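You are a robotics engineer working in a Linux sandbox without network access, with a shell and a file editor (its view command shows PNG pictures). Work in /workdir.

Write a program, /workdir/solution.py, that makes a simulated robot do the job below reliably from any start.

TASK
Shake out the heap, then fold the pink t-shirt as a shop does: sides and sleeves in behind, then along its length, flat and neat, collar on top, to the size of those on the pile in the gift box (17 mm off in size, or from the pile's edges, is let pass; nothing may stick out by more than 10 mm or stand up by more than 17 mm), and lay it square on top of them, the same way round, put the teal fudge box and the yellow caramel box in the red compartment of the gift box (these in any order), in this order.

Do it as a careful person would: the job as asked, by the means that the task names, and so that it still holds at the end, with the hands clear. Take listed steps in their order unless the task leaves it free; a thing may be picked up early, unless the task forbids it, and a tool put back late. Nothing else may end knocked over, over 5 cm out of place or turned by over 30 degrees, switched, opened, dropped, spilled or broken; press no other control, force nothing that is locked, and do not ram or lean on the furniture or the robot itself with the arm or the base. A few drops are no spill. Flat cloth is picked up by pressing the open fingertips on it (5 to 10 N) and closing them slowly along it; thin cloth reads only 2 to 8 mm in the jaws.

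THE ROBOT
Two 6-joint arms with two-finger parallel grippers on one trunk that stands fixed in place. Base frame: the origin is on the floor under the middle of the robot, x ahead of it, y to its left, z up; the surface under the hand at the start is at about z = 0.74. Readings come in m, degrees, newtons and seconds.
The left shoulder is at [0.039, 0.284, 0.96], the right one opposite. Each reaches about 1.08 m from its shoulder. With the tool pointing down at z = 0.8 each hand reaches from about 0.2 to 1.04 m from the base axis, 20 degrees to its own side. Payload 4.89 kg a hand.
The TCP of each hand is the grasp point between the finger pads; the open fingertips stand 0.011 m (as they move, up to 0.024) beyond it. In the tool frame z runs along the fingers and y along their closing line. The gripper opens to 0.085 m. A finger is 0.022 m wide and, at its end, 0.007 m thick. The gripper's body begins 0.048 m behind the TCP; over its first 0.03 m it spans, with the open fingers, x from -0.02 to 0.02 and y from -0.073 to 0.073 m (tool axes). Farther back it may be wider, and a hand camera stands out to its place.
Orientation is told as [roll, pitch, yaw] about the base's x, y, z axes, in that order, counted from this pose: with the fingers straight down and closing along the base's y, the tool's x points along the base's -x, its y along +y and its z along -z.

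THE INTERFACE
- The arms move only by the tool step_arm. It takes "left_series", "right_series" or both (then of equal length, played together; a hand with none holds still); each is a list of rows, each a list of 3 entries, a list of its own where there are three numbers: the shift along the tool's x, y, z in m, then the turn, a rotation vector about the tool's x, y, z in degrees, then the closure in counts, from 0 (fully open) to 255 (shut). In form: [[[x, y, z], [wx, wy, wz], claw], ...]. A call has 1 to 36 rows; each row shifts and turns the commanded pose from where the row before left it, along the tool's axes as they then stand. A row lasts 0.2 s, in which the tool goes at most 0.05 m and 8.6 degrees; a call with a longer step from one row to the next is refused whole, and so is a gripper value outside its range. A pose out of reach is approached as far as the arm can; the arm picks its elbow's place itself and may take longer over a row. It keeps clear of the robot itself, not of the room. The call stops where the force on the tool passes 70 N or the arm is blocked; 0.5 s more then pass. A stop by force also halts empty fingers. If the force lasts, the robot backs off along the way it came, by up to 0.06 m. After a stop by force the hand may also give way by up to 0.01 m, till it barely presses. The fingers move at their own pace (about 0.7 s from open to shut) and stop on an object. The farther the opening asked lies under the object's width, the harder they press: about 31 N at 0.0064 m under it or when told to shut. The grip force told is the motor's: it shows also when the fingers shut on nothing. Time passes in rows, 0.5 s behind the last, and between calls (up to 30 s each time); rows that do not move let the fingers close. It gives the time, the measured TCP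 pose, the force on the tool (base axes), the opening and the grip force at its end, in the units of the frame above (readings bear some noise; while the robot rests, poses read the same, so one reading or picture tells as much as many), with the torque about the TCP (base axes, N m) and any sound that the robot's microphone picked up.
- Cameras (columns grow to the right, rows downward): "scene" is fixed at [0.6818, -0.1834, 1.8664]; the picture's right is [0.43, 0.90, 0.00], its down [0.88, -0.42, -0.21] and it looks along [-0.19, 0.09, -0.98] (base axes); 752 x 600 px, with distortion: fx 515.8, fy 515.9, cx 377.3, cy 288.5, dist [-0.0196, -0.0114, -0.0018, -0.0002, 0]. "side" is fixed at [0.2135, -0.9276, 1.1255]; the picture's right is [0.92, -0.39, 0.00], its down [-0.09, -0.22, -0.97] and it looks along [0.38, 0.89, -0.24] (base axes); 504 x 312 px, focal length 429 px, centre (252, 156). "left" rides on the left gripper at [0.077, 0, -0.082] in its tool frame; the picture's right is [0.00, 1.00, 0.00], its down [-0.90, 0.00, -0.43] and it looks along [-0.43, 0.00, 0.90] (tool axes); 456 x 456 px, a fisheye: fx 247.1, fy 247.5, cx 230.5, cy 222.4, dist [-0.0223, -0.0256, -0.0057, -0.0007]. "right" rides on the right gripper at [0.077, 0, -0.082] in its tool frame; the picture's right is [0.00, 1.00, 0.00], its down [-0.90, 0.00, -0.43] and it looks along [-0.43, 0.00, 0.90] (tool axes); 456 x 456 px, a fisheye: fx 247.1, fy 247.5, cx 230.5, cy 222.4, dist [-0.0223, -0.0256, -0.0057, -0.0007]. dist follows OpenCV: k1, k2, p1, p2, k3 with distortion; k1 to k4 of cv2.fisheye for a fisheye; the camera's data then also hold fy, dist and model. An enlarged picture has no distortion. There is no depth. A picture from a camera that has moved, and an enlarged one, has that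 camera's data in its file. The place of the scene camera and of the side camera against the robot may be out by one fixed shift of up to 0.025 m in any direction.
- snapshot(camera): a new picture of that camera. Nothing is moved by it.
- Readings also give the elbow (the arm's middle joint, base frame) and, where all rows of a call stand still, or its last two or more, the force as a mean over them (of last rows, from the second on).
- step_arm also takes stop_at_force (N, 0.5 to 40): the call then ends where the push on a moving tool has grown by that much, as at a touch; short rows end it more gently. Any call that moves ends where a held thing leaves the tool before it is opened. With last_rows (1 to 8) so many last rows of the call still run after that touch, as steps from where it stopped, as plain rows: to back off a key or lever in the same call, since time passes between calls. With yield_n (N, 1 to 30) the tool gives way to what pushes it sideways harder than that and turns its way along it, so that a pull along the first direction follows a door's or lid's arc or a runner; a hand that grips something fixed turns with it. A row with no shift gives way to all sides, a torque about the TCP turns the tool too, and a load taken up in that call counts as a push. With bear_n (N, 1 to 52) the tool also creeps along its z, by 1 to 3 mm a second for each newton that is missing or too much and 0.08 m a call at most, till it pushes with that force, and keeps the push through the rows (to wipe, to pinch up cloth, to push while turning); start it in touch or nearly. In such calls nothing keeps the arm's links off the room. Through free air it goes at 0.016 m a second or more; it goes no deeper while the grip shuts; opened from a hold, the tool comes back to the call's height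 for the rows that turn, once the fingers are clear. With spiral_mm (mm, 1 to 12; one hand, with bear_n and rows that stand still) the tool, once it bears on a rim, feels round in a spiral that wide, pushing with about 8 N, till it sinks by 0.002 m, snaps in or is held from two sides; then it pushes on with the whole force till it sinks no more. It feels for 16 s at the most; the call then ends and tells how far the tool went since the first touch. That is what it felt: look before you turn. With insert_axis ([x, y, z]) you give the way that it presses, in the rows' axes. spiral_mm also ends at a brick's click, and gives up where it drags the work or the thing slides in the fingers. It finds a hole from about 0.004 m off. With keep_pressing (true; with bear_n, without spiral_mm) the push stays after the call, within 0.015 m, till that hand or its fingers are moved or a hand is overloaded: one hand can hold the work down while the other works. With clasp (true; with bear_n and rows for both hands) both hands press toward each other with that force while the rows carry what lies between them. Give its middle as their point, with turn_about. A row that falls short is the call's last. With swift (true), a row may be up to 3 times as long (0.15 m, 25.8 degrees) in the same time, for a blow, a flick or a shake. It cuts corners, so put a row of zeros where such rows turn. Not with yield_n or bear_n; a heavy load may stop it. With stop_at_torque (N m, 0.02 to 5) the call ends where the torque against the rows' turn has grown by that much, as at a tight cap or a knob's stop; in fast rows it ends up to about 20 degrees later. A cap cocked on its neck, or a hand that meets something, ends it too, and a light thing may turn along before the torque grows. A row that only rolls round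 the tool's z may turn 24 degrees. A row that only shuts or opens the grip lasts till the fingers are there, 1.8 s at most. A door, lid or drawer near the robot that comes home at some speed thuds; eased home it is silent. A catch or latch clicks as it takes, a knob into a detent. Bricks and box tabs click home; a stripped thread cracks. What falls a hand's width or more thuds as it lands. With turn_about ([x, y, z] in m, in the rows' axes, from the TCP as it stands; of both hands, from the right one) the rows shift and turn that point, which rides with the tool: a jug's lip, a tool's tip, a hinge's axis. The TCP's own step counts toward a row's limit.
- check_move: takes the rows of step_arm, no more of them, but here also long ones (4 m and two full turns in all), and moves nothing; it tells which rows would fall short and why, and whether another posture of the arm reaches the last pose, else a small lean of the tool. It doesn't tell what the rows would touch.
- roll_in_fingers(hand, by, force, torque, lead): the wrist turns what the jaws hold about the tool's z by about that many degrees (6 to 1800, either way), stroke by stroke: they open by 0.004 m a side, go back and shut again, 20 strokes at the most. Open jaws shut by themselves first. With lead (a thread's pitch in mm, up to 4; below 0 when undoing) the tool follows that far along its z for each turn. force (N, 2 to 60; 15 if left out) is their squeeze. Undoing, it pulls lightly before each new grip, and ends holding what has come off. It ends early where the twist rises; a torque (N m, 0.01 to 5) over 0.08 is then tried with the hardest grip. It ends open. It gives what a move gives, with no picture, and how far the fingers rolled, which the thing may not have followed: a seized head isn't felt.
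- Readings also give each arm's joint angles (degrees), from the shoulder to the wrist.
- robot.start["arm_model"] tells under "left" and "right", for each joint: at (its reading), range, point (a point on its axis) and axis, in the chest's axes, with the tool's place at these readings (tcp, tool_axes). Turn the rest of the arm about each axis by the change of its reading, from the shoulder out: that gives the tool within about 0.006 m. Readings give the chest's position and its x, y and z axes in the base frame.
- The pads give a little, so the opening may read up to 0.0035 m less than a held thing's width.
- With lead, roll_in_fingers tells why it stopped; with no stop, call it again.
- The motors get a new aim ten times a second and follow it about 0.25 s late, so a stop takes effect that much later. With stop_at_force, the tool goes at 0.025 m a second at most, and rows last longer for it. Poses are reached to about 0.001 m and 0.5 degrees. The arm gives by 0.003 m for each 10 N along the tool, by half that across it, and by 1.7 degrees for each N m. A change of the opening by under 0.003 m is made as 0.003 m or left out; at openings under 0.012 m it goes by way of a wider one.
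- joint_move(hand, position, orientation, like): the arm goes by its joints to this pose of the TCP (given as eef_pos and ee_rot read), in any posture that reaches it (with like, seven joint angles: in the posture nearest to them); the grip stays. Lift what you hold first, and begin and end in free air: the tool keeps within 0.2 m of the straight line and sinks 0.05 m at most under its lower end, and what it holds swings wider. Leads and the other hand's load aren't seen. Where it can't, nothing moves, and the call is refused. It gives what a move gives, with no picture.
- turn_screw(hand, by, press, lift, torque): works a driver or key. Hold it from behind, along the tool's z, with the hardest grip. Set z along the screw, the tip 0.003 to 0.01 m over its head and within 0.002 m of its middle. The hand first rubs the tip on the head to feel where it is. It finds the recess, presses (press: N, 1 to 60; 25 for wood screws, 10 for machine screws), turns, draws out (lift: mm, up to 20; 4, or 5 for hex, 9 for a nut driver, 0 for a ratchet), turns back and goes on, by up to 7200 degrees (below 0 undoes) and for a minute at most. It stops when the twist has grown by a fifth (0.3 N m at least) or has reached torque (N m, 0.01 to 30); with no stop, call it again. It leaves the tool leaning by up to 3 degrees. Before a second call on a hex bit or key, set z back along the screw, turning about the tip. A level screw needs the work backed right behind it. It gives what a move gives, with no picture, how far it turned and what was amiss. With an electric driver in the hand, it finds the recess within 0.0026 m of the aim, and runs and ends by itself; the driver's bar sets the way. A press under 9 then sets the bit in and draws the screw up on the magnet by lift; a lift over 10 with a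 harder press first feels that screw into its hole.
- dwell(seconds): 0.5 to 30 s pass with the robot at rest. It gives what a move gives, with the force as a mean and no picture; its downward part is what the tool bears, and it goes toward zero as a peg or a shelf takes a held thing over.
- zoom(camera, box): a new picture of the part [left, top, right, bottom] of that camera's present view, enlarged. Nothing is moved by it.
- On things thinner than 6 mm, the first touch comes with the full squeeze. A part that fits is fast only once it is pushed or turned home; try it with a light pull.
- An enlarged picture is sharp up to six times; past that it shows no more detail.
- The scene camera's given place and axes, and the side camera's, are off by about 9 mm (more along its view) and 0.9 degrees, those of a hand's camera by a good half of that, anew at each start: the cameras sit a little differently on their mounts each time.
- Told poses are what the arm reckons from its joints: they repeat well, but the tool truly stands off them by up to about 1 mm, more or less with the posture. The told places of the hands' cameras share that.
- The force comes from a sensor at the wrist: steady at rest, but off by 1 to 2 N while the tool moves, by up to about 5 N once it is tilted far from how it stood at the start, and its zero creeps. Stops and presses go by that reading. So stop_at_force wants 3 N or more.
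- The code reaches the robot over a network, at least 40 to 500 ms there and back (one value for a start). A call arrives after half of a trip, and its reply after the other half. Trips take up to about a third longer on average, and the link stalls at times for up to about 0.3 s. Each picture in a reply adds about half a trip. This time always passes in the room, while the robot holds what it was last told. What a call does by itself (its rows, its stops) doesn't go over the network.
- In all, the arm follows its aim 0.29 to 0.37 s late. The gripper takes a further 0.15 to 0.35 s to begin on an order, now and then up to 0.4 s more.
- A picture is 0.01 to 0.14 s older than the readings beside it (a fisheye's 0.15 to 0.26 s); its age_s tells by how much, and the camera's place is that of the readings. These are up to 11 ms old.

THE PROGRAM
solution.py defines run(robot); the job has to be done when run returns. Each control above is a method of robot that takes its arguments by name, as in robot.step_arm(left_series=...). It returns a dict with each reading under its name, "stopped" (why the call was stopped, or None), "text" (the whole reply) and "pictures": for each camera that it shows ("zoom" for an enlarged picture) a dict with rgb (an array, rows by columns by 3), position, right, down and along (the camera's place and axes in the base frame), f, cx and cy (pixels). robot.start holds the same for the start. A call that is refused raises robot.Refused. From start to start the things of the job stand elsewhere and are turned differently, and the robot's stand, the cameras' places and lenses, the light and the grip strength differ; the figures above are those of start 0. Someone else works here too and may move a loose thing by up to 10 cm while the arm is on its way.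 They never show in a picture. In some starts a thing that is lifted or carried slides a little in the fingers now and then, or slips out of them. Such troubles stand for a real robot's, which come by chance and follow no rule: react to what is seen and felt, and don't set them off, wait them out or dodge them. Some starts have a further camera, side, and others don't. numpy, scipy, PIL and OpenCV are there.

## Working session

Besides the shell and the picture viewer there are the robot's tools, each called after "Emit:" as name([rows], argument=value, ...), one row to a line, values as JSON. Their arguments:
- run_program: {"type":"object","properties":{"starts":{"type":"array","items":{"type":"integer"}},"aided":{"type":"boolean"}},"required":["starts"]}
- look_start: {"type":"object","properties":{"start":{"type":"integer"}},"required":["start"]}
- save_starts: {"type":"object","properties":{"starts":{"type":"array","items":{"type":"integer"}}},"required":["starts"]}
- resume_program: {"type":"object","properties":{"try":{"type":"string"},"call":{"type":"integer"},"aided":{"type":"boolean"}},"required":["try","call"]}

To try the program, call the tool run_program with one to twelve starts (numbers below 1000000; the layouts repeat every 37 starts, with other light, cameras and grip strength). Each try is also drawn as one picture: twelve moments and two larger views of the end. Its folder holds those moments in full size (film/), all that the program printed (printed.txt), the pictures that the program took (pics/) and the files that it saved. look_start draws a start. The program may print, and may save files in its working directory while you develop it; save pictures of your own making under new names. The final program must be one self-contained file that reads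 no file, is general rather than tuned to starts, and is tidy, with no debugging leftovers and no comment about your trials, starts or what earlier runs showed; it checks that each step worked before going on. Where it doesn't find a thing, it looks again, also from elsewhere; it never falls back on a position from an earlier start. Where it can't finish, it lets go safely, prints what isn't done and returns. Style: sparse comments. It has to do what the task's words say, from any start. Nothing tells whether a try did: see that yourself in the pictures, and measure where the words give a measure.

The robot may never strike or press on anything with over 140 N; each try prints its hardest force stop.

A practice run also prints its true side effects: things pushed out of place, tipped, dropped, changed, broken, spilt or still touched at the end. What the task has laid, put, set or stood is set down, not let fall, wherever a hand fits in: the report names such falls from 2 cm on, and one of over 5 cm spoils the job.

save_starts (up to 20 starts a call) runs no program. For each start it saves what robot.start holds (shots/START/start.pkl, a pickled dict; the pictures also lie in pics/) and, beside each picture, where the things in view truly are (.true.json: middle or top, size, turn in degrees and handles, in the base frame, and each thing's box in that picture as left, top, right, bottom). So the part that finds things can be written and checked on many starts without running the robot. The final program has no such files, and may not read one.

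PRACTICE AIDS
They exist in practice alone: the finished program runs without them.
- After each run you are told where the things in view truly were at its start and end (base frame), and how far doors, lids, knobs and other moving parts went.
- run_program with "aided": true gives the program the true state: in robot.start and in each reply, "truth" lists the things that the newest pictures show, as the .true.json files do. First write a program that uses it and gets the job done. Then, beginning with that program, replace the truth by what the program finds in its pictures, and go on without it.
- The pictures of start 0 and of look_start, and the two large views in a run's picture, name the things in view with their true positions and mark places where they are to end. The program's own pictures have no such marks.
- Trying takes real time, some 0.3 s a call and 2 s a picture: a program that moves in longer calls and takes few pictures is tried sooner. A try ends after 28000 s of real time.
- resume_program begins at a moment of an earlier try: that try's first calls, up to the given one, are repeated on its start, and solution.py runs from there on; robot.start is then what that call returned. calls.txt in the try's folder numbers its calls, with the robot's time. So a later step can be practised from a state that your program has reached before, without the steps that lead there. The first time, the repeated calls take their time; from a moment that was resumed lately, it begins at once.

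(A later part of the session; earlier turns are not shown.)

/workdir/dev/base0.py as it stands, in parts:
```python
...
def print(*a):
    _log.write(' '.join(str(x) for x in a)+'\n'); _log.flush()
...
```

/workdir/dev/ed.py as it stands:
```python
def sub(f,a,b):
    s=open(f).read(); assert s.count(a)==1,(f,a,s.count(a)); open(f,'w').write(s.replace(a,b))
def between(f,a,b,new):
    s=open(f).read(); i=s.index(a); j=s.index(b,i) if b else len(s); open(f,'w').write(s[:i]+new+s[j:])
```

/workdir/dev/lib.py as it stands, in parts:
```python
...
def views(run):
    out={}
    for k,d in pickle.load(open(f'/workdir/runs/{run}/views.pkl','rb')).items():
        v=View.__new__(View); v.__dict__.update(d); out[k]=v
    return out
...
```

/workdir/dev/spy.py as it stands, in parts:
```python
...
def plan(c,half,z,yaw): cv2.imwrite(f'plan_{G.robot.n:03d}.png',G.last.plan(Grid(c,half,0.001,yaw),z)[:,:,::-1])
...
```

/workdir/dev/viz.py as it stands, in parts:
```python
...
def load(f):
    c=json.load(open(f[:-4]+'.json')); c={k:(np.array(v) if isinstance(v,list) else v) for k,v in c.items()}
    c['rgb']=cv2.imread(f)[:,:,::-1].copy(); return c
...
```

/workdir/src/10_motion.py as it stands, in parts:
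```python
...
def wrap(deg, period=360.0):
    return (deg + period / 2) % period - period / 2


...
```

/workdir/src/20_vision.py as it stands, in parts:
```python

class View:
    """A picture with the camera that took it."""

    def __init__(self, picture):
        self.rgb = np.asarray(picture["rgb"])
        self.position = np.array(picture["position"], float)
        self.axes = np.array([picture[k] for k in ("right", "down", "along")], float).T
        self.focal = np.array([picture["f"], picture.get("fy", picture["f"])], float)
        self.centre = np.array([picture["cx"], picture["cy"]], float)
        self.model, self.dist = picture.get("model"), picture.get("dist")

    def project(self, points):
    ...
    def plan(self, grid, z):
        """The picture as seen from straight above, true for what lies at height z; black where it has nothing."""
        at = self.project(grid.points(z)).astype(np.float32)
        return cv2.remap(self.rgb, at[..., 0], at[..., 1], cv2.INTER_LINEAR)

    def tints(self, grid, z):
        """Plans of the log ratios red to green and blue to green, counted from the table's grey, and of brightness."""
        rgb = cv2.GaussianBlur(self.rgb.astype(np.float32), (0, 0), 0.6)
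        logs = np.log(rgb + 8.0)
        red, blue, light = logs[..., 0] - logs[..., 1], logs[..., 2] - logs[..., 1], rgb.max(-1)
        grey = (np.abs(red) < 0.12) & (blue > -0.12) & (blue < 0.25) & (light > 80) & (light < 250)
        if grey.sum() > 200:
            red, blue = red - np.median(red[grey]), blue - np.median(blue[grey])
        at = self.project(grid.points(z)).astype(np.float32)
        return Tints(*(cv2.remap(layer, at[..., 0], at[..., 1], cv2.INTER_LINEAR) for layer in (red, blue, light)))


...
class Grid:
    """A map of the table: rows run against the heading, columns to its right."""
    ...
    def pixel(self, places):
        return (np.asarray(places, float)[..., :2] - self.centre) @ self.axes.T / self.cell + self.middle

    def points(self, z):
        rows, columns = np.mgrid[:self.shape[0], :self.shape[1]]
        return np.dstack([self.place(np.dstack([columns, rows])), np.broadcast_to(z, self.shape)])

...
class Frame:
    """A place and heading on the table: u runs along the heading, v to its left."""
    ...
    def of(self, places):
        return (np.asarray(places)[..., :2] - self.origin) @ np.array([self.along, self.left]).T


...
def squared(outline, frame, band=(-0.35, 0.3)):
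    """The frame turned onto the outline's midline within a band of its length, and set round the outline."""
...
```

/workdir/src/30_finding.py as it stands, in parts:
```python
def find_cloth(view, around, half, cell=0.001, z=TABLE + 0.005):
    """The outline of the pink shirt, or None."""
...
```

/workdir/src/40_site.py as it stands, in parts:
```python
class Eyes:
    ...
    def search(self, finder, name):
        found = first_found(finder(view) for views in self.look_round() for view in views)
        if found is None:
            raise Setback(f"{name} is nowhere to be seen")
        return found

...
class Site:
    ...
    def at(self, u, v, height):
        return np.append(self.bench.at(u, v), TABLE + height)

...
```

View /workdir/dev/v.jpg

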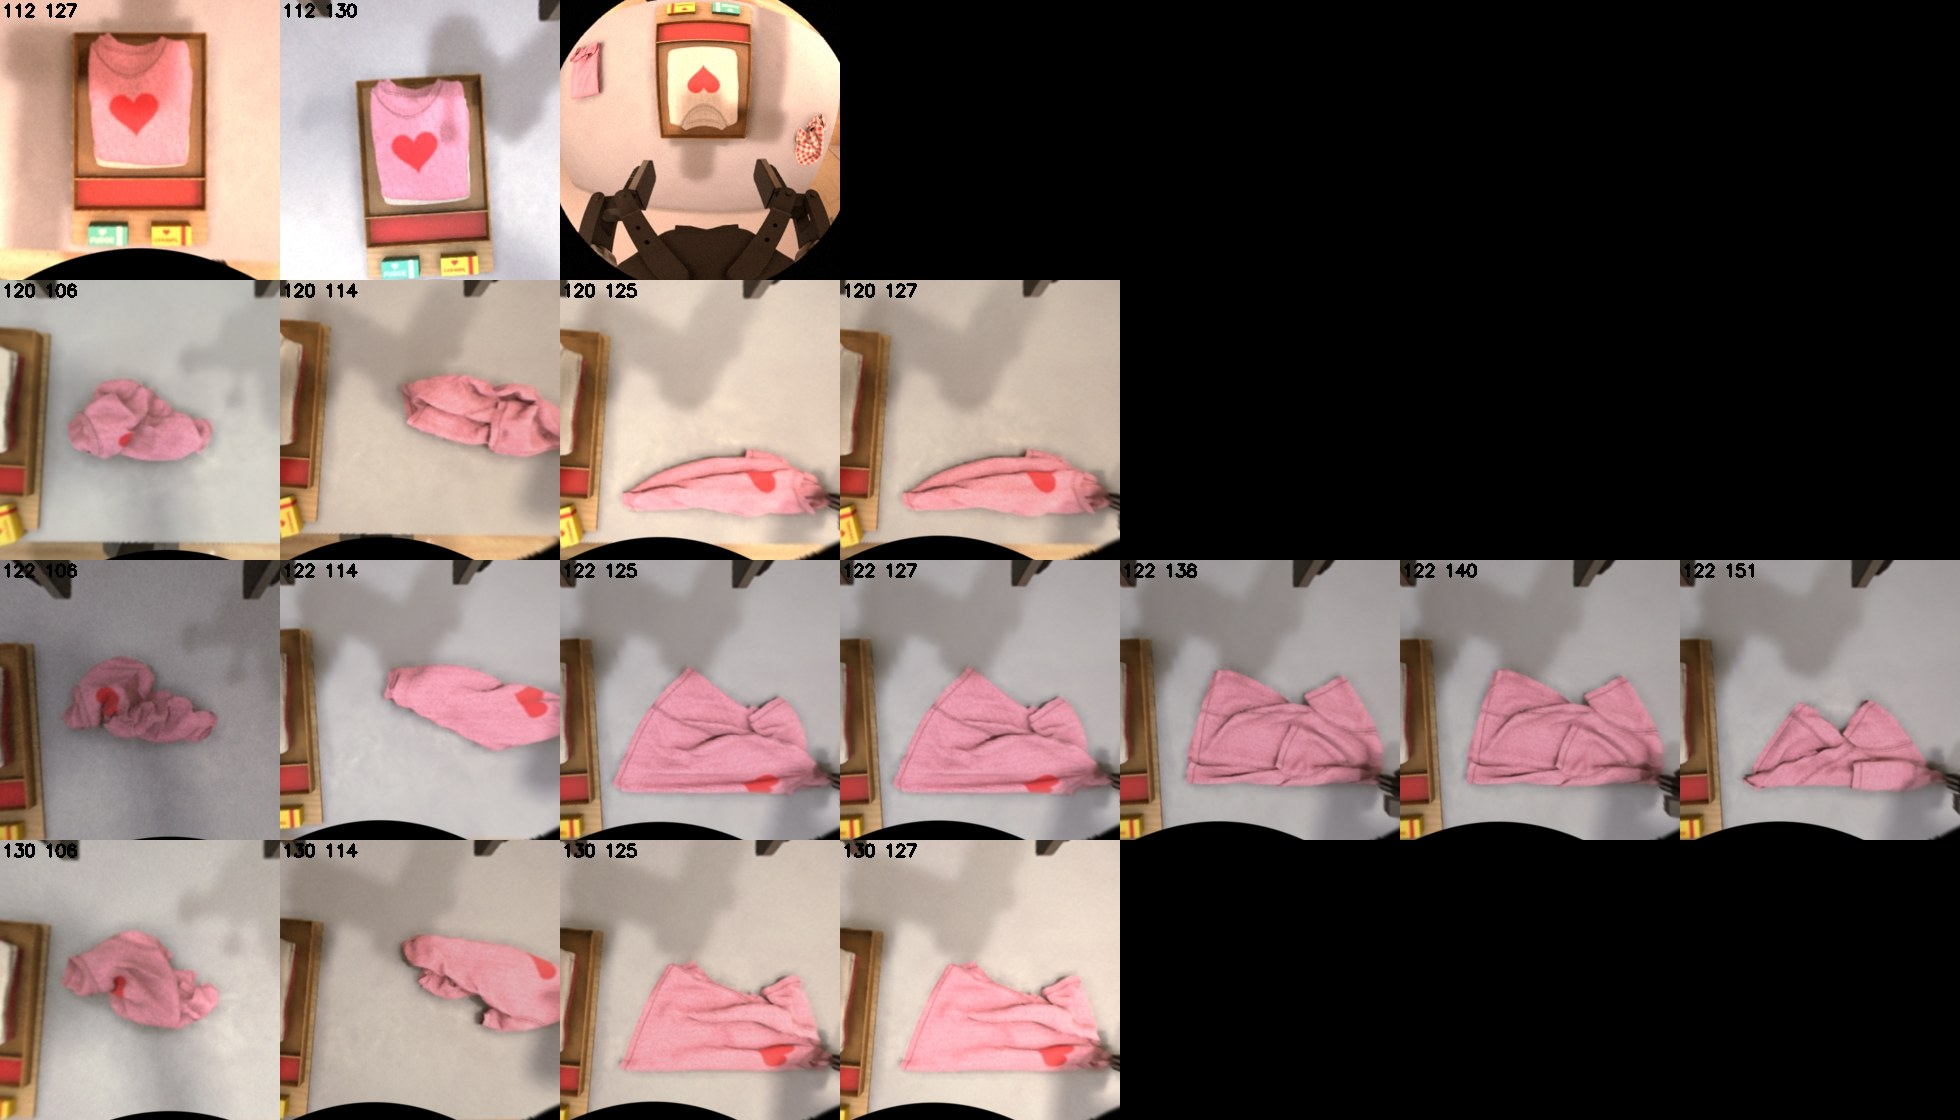

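```bash
cd /workdir && cat > dev/cast.py <<'EOF'
import cv2,numpy as np,glob,sys,pickle
from scipy import ndimage
from multiprocessing import Pool
def one(f):
    rgb=cv2.GaussianBlur(cv2.imread(f)[:,:,::-1].astype(np.float32),(0,0),0.6)
    logs=np.log(rgb+8); red,blue,light=logs[...,0]-logs[...,1],logs[...,2]-logs[...,1],rgb.max(-1)
    grey=(np.abs(red)<0.12)&(blue>-0.12)&(blue<0.25)&(light>80)&(light<250)
    old=(np.median(red[grey]),np.median(blue[grey])) if grey.sum()>200 else (0,0)
    lit=(light>80)&(light<250); e=np.linspace(-0.4,0.4,41)
    H=ndimage.gaussian_filter(np.histogram2d(red[lit],blue[lit],(e,e))[0],1.5); c=(e[1:]+e[:-1])/2
    i,j=np.unravel_index(H.argmax(),H.shape)
    return f,old,(c[i],c[j]),grey.mean(),lit.mean()
seen={}
for d in sorted(glob.glob('/workdir/runs/0[23]*_start*')): seen[d.split('start')[1]]=d
fs=[f for d in seen.values() for h in('left','right') for f in sorted(glob.glob(d+f'/pics/*_{h}.png'))]
print(len(seen),len(fs))
with Pool(6) as p: R=p.map(one,fs,50)
pickle.dump(R,open('/tmp/cast.pkl','wb'))
import collections
G=collections.defaultdict(list)
for f,o,n,g,l in R: G[(f.split('/')[3],f[-8:-4])].append((*o,*n,g,l))
M={k:np.median(v,0) for k,v in G.items()}; A=np.array(list(M.values()))
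np.set_printoptions(precision=3,suppress=True,linewidth=200)
print(np.percentile(A,[0,2,10,50,90,98,100],axis=0))
for k,v in G.items():
    v=np.array(v); d=np.abs(v[:,2:4]-M[k][2:4]).max(1)
    if np.abs(M[k][:2]-M[k][2:4]).max()>0.03: print('CAST',k,M[k])
out=[(f,o,n) for f,o,n,g,l in R if np.abs(np.array(n)-M[(f.split('/')[3],f[-8:-4])][2:4]).max()>0.07]
print(len(out)); 
for f,o,n in out[:25]: print(f[14:],np.array(o),np.array(n))
EOF
nproc; time python3 dev/cast.py
```

```text
2
56 1910
[[-0.079 -0.082 -0.09  -0.11   0.     0.489]
 [-0.039 -0.064 -0.046 -0.07   0.345  0.58 ]
 [-0.011 -0.043 -0.01  -0.05   0.407  0.638]
 [ 0.034 -0.007  0.03  -0.01   0.497  0.706]
 [ 0.071  0.029  0.07   0.03   0.546  0.738]
 [ 0.086  0.049  0.106  0.05   0.578  0.754]
 [ 0.104  0.055  0.21   0.07   0.59   0.766]]
CAST ('035_start112', 'left') [ 0.     0.     0.21  -0.11   0.     0.489]
12
032_start2/pics/000_left.png [ 0.025 -0.043] [ 0.17 -0.25]
032_start2/pics/002_left.png [ 0.027 -0.044] [ 0.17 -0.25]
033_start39/pics/000_left.png [ 0.046 -0.014] [ 0.15 -0.21]
033_start39/pics/002_left.png [ 0.043 -0.013] [ 0.15 -0.21]
033_start39/pics/009_left.png [ 0.038 -0.011] [ 0.15 -0.23]
034_start76/pics/000_left.png [ 0.041 -0.017] [ 0.13 -0.15]
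034_start76/pics/002_left.png [-0.007  0.049] [ 0.13 -0.15]
034_start89/pics/002_left.png [ 0.064 -0.04 ] [ 0.19 -0.27]
034_start89/pics/000_right.png [ 0.075 -0.061] [ 0.19 -0.27]
035_start113/pics/000_left.png [-0.011 -0.007] [ 0.11 -0.19]
035_start113/pics/002_left.png [-0.013 -0.008] [ 0.11 -0.19]
035_start113/pics/009_left.png [-0.018 -0.01 ] [ 0.11 -0.19]
real	0m44.047s
user	1m12.082s
sys	0m11.451s
```

```bash
cd /workdir && cat > /tmp/e.py <<'EOF'
exec(open('dev/ed.py').read())
f='src/20_vision.py'
between(f,"        grey = (np.abs(red) < 0.12)","        at = self.project(grid.points(z)).astype(np.float32)\n        return Tints","""        lit = (light > 80) & (light < 250)
        cast = table_grey(red[lit], blue[lit])
        red, blue = red - cast[0], blue - cast[1]
""")
sub(f,"\n\nclass View:",'''

def table_grey(red, blue):
    """The tints in which a camera shows the table: the commonest, with warm ones such as the floor's counting less."""
    edges = np.linspace(-0.32, 0.32, 33)
    counts = ndimage.gaussian_filter(np.histogram2d(red, blue, (edges, edges))[0], 1.5)
    reds, blues = np.meshgrid(edges[1:] - 0.01, edges[1:] - 0.01, indexing="ij")
    peak = np.argmax(counts * np.exp(7 * np.minimum(blues - reds, 0.15)))
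    near = (np.abs(red - reds.flat[peak]) < 0.12) & (np.abs(blue - blues.flat[peak] - 0.05) < 0.17)
    return (np.median(red[near]), np.median(blue[near])) if near.sum() > 200 else (0.0, 0.0)


class View:''')
EOF
cat dev/ed.py; python3 /tmp/e.py; sed -n 1,55p src/20_vision.py | tail -16
cat > dev/cast2.py <<'EOF'
import cv2,numpy as np,pickle,collections
exec(open('/workdir/src/10_motion.py').read()+open('/workdir/src/20_vision.py').read())
R=pickle.load(open('/tmp/cast.pkl','rb')); D=[]
for f,o,n,g,l in R:
    rgb=cv2.GaussianBlur(cv2.imread(f)[:,:,::-1].astype(np.float32),(0,0),0.6)[::2,::2]
    logs=np.log(rgb+8); red,blue,light=logs[...,0]-logs[...,1],logs[...,2]-logs[...,1],rgb.max(-1); lit=(light>80)&(light<250)
    c=np.array(table_grey(red[lit],blue[lit])); D.append(c-o)
    if np.abs(c-o).max()>0.025 and '112' not in f: print(f[14:],np.round(o,3),c.round(3))
print(np.percentile(D,[1,10,50,90,98],axis=0).round(3))
EOF
python3 dev/cast2.py | tail -20
```

```text
def sub(f,a,b):
    s=open(f).read(); assert s.count(a)==1,(f,a,s.count(a)); open(f,'w').write(s.replace(a,b))
def between(f,a,b,new):
    s=open(f).read(); i=s.index(a); j=s.index(b,i) if b else len(s); open(f,'w').write(s[:i]+new+s[j:])
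        """The picture as seen from straight above, true for what lies at height z; black where it has nothing."""
        at = self.project(grid.points(z)).astype(np.float32)
        return cv2.remap(self.rgb, at[..., 0], at[..., 1], cv2.INTER_LINEAR)

    def tints(self, grid, z):
        """Plans of the log ratios red to green and blue to green, counted from the table's grey, and of brightness."""
        rgb = cv2.GaussianBlur(self.rgb.astype(np.float32), (0, 0), 0.6)
        logs = np.log(rgb + 8.0)
        red, blue, light = logs[..., 0] - logs[..., 1], logs[..., 2] - logs[..., 1], rgb.max(-1)
        lit = (light > 80) & (light < 250)
        cast = table_grey(red[lit], blue[lit])
        red, blue = red - cast[0], blue - cast[1]
        at = self.project(grid.points(z)).astype(np.float32)
        return Tints(*(cv2.remap(layer, at[..., 0], at[..., 1], cv2.INTER_LINEAR) for layer in (red, blue, light)))


[[-0.003 -0.113]
 [-0.001 -0.002]
 [ 0.     0.   ]
 [ 0.002  0.001]
 [ 0.005  0.003]]
```

```bash
cd /workdir && cat > /tmp/t.py <<'EOF'
import pickle,glob,re
exec(''.join(open(f).read() for f in sorted(glob.glob('/workdir/src/[123]*.py'))))
ims=[]
V=pickle.load(open('/workdir/runs/035_start112/views.pkl','rb'))
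for n in sorted(V):
    v=View.__new__(View); v.__dict__=V[n]
    if v.rgb.reshape(-1,3).mean(0)[0]/v.rgb.reshape(-1,3).mean(0)[2]<1.2: continue
    o=find_cloth(v,(0.56,0.1),0.5,z=0.75 if n<115 else 0.81)
    if o is None: continue
    g=Grid(o.mean(0),0.25,0.001); im=v.plan(g,0.75 if n<115 else 0.81)[:,:,::-1].copy(); cv2.polylines(im,[g.pixel(o).astype(np.int32)],True,(255,0,0),1); cv2.putText(im,str(n),(2,16),0,0.6,(0,0,0),2); ims.append(im)
print(len(ims)); cv2.imwrite('/workdir/dev/v.jpg',np.hstack(ims[-4:]),[1,88])
EOF
python3 /tmp/t.py; grep -E "^(STEP|SETB|CUFF)" runs/035_start112/log.txt | cut -c1-40 | tr '\n' ';'; grep -E "^(STEP|SETB|CUFF)" runs/035_start123/log.txt | cut -c1-40 | tr '\n' ';'
```

```text
16
STEP take_up call 30;CUFF 1.0 (0.8367,-0.2778) yaw 38.2 size ;CUFF 0.5 (0.8377,-0.2788) yaw 38.2 size ;CUFF 0.5 (0.8318,-0.2783) yaw 39.6 size ;STEP shake_by_one_hand call 35;STEP take_second_cuff call 39;CUFF -11.9 (0.5354,-0.0030) yaw -243.4 s;STEP shake_by_both_hands call 42;STEP take_second_cuff call 52;CUFF -5.8 (0.6424,-0.0365) yaw 68.6 size;STEP shake_by_both_hands call 55;STEP smooth call 65;STEP fold_left call 73;STEP fold_right call 85;STEP fold_length call 93;STEP lay_on_pile call 101;STEP pat call 122;STEP check_pile call 125;SETBACK Setback it isn't folded neatly;STEP put_down call 128;STEP take_up call 128;CUFF -8.0 (0.6750,0.1961) yaw -74.6 size;STEP take_from_box call 131;STEP put_down call 135;SETBACK Missed it lay in the gift box;STEP take_up call 15;CUFF 3.8 (0.6826,-0.3677) yaw 32.1 size ;CUFF 3.4 (0.6821,-0.3677) yaw 31.3 size ;CUFF 3.3 (0.6818,-0.3682) yaw 32.6 size ;STEP shake_by_one_hand call 20;STEP take_second_cuff call 24;CUFF -0.8 (0.5978,-0.1167) yaw 51.0 size;STEP shake_by_both_hands call 27;STEP take_second_cuff call 37;CUFF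 -19.4 (0.5153,-0.0712) yaw 47.0 siz;STEP shake_by_one_hand call 37;STEP take_second_cuff call 42;CUFF -10.4 (0.5998,-0.1302) yaw -259.4 s;STEP shake_by_both_hands call 45;STEP take_second_cuff call 55;CUFF 0.0 (0.6433,-0.1492) yaw 85.2 size ;STEP shake_by_both_hands call 58;STEP smooth call 68;STEP fold_left call 76;STEP fold_right call 88;STEP fold_length call 96;STEP lay_on_pile call 104;STEP pat call 116;STEP check_pile call 119;
```

View /workdir/dev/v.jpg

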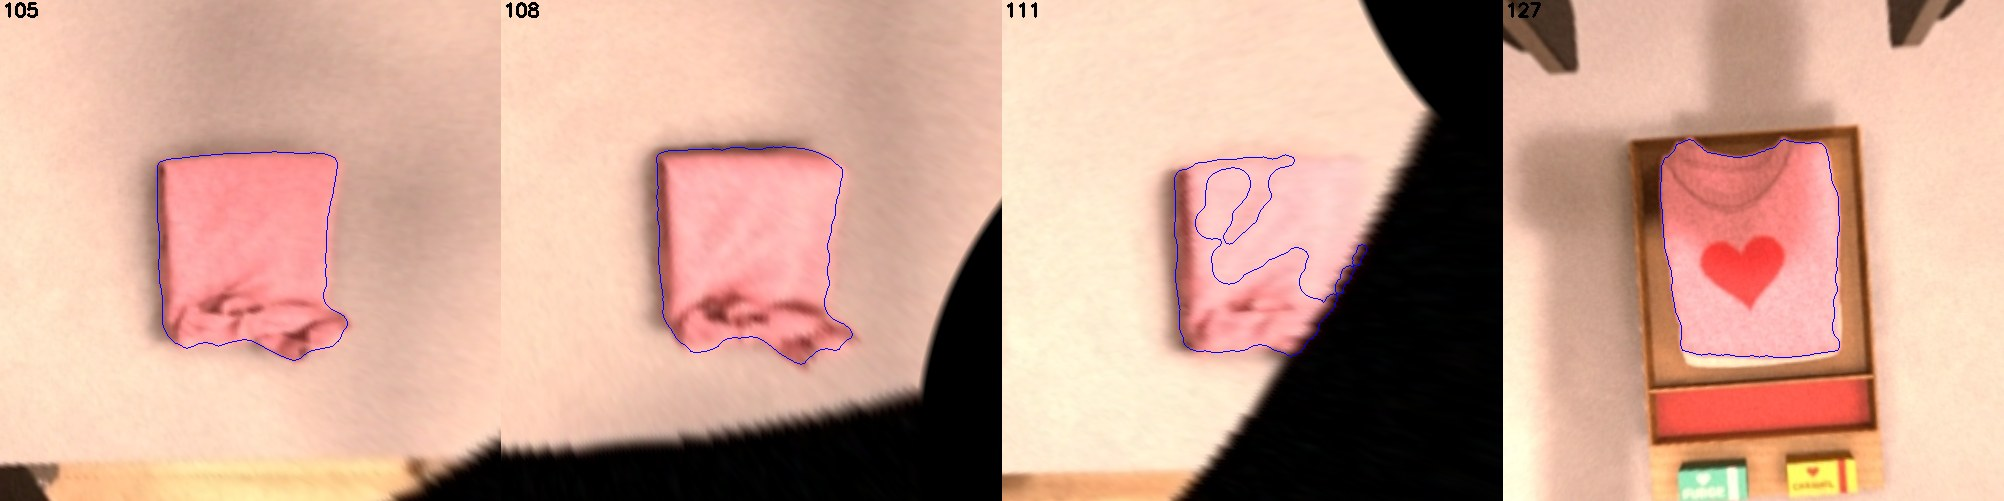

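```bash
cd /workdir && cat > /tmp/t.py <<'EOF'
import pickle,glob,re,sys
exec(''.join(open(f).read() for f in sorted(glob.glob('/workdir/src/[123]*.py'))))
def nums(l): return [[float(y) for y in re.findall(r'-?[\d.]+(?:e-?\d+)?',x)] for x in re.findall(r'\[[^\[\]]*\]',l)]
def F(l): m=[float(x) for x in re.findall(r'-?\d+\.\d+',l)]; return Frame(m[:2],*m[2:5])
tab=[]
for d in sorted(glob.glob('/workdir/runs/03[45]_start*')):
    V=pickle.load(open(d+'/views.pkl','rb')); step=''; A=None; Ts=[]
    for l in open(d+'/log.txt'):
        m=re.match(r'\[(\d+)\]',l)
        if m: n=int(m[1])
        if l.startswith('SITE'): bench=F(l.split('bench')[1])
        if l.startswith('STEP'): step=l.split()[1]
        if l.startswith('    T'): T=np.array(nums(l)); Ts.append(T)
        if l.startswith('SEEN') and step=='fold_length':
            v=View.__new__(View); v.__dict__=V[max(k for k in V if k<=n)]; o=find_cloth(v,bench.at(0.22),0.45,z=0.748); S=squared(o,bench); T0=T
            u,w=S.of(o).T; band=lambda a,b:(lambda x:(x.min()+x.max())/2)(w[(u>a)&(u<b)])
            S2=(band(-0.18,-0.13),band(-0.03,0.02))
        if l.startswith('BUNDLE') and step=='lay_on_pile': B=A=F(l); T1=T
        if l.startswith('AXIS'): A=F(l)
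        if l.startswith('RESULT  '):
            q=nums(l); neck=q[-1][1]; c=np.array(q[:4]); near=c[np.argsort(c[:,0])[:2],1].mean()
            foldA=A.at(A.length/2-0.017)
            r=[1e3*S.of(T0[4,:2])[1],1e3*S.of(T1[4,:2])[1],1e3*S.of(foldA)[1],wrap(A.yaw-S.yaw),wrap(B.yaw-S.yaw),1e3*A.of(T1[4,:2])[1],neck,near,1e3*S2[0],1e3*S2[1]]
            tab.append(r); print(d[14:].ljust(13),' '.join('%6.1f'%x for x in r))
np.set_printoptions(precision=2,suppress=True,linewidth=200); tab=np.array(tab); print(tab.mean(0),tab.std(0),np.corrcoef(tab.T)[6],sep='\n')
EOF
echo "neckS0 neckS1 foldv A-S B-S neckA final near band1 band2"; python3 /tmp/t.py
```

```text
neckS0 neckS1 foldv A-S B-S neckA final near band1 band2
034_start53      2.8    3.8    3.7    0.0    0.0    0.1    1.0   -1.5    0.9    2.9
034_start54      6.6    6.8   11.5    4.3    4.3    8.7    6.0   -1.0    2.3    2.5
034_start7       3.5    4.5    0.6    0.4    0.4    5.0   -5.0    6.5    0.6    0.7
034_start76      6.8    5.7    2.8   -2.9   -2.9   -5.8   10.0    4.0   -4.2   -2.5
034_start79      3.3    4.4    5.9    2.7    2.7    6.7    9.0   -0.5    0.6    2.3
034_start80      0.9    1.9   11.1    3.2    3.2    0.1  -14.0   -2.5   -0.3    2.4
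034_start82     -2.4   -2.1    6.9    4.3    4.3    4.4  -11.0    7.0    2.2    2.7
034_start84     -7.4   -7.5    5.0    1.3    1.3   -8.6   -2.0   -0.5    1.0    0.9
034_start88     -9.3   -9.3    7.8    2.7    2.7   -9.3  -25.0   -0.5   -0.7    0.7
034_start89      7.4    5.3   13.1   -1.1   -1.1  -11.1    1.0   -8.0    2.8    5.1
034_start92      0.8   -0.3    3.9   -1.2   -1.2   -8.0  -10.0    2.0    1.9    1.3
035_start111     6.6    3.6    3.0    0.2    1.3    1.2   -4.0   -0.5    0.8   -0.1
035_start112     9.9    8.8    2.5   -7.0    1.0  -14.5   16.0   -0.5   -0.0   -0.9
035_start113    17.2   17.3    2.2   -4.8    0.2    0.4   -7.0   -3.5   -0.9   -2.1
035_start114    -8.3   -8.2    7.7    5.3    2.9    0.7    2.0    3.0   -0.7   -0.7
035_start115     5.6    5.7    5.1    0.5    0.2    1.9  -16.0    1.0   -0.5    1.5
035_start117     0.1    0.1    7.8    2.2    1.9   -1.0    7.0   -0.5    0.3    0.3
035_start120     7.9    5.6    4.9   -0.1    3.4    0.5    3.0   -2.0    0.2   -1.6
035_start122   -10.2  -13.2    4.4    5.4    1.4   -0.5    1.0   12.0    1.5   -1.4
035_start123    -7.8   -7.8    8.5    5.2    3.5    0.5    4.0   -1.5   -1.3    3.9
035_start124     5.0    3.0    6.8    1.6    3.3    1.3  -18.0   -0.5   -0.4   -0.3
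035_start128     3.7   -1.6    1.4   -0.8    0.3   -5.3   -5.0   -1.5    0.7   -3.3
035_start130   -13.1  -13.0    7.4    4.1    1.8   -7.2   -3.0    0.0    0.2    0.1
[ 1.29  0.58  5.84  1.1   1.51 -1.72 -2.61  0.46  0.31  0.61]
[7.4  7.35 3.21 3.14 1.83 5.81 9.66 3.94 1.44 2.07]
[ 0.17  0.17 -0.08 -0.2  -0.14 -0.04  1.   -0.01 -0.06 -0.07]
```

```bash
cd /workdir && python3 - <<'EOF'
import cv2,numpy as np,glob,re
ims=[]
for d in sorted(glob.glob('/workdir/runs/03[45]_start*')):
    fs=sorted(glob.glob(d+'/side_*.png'))
    if not fs: continue
    top=re.search(r'RESULT  top (\S+)',open(d+'/log.txt').read())[1]
    im=cv2.imread(fs[0]); h,w=im.shape[:2]; im=cv2.resize(im[int(h*.2):int(h*.8),int(w*.12):int(w*.88)],(480,230),interpolation=cv2.INTER_AREA); cv2.putText(im,d[14:]+' '+top,(2,16),0,0.55,(0,0,0),2); ims.append(im)
ims+=[np.zeros_like(ims[0])]*(-len(ims)%4)
cv2.imwrite('/workdir/dev/v.jpg',np.vstack([np.hstack(ims[i:i+4]) for i in range(0,len(ims),4)]),[1,88]); print(len(ims))
EOF
```

```text
24
```

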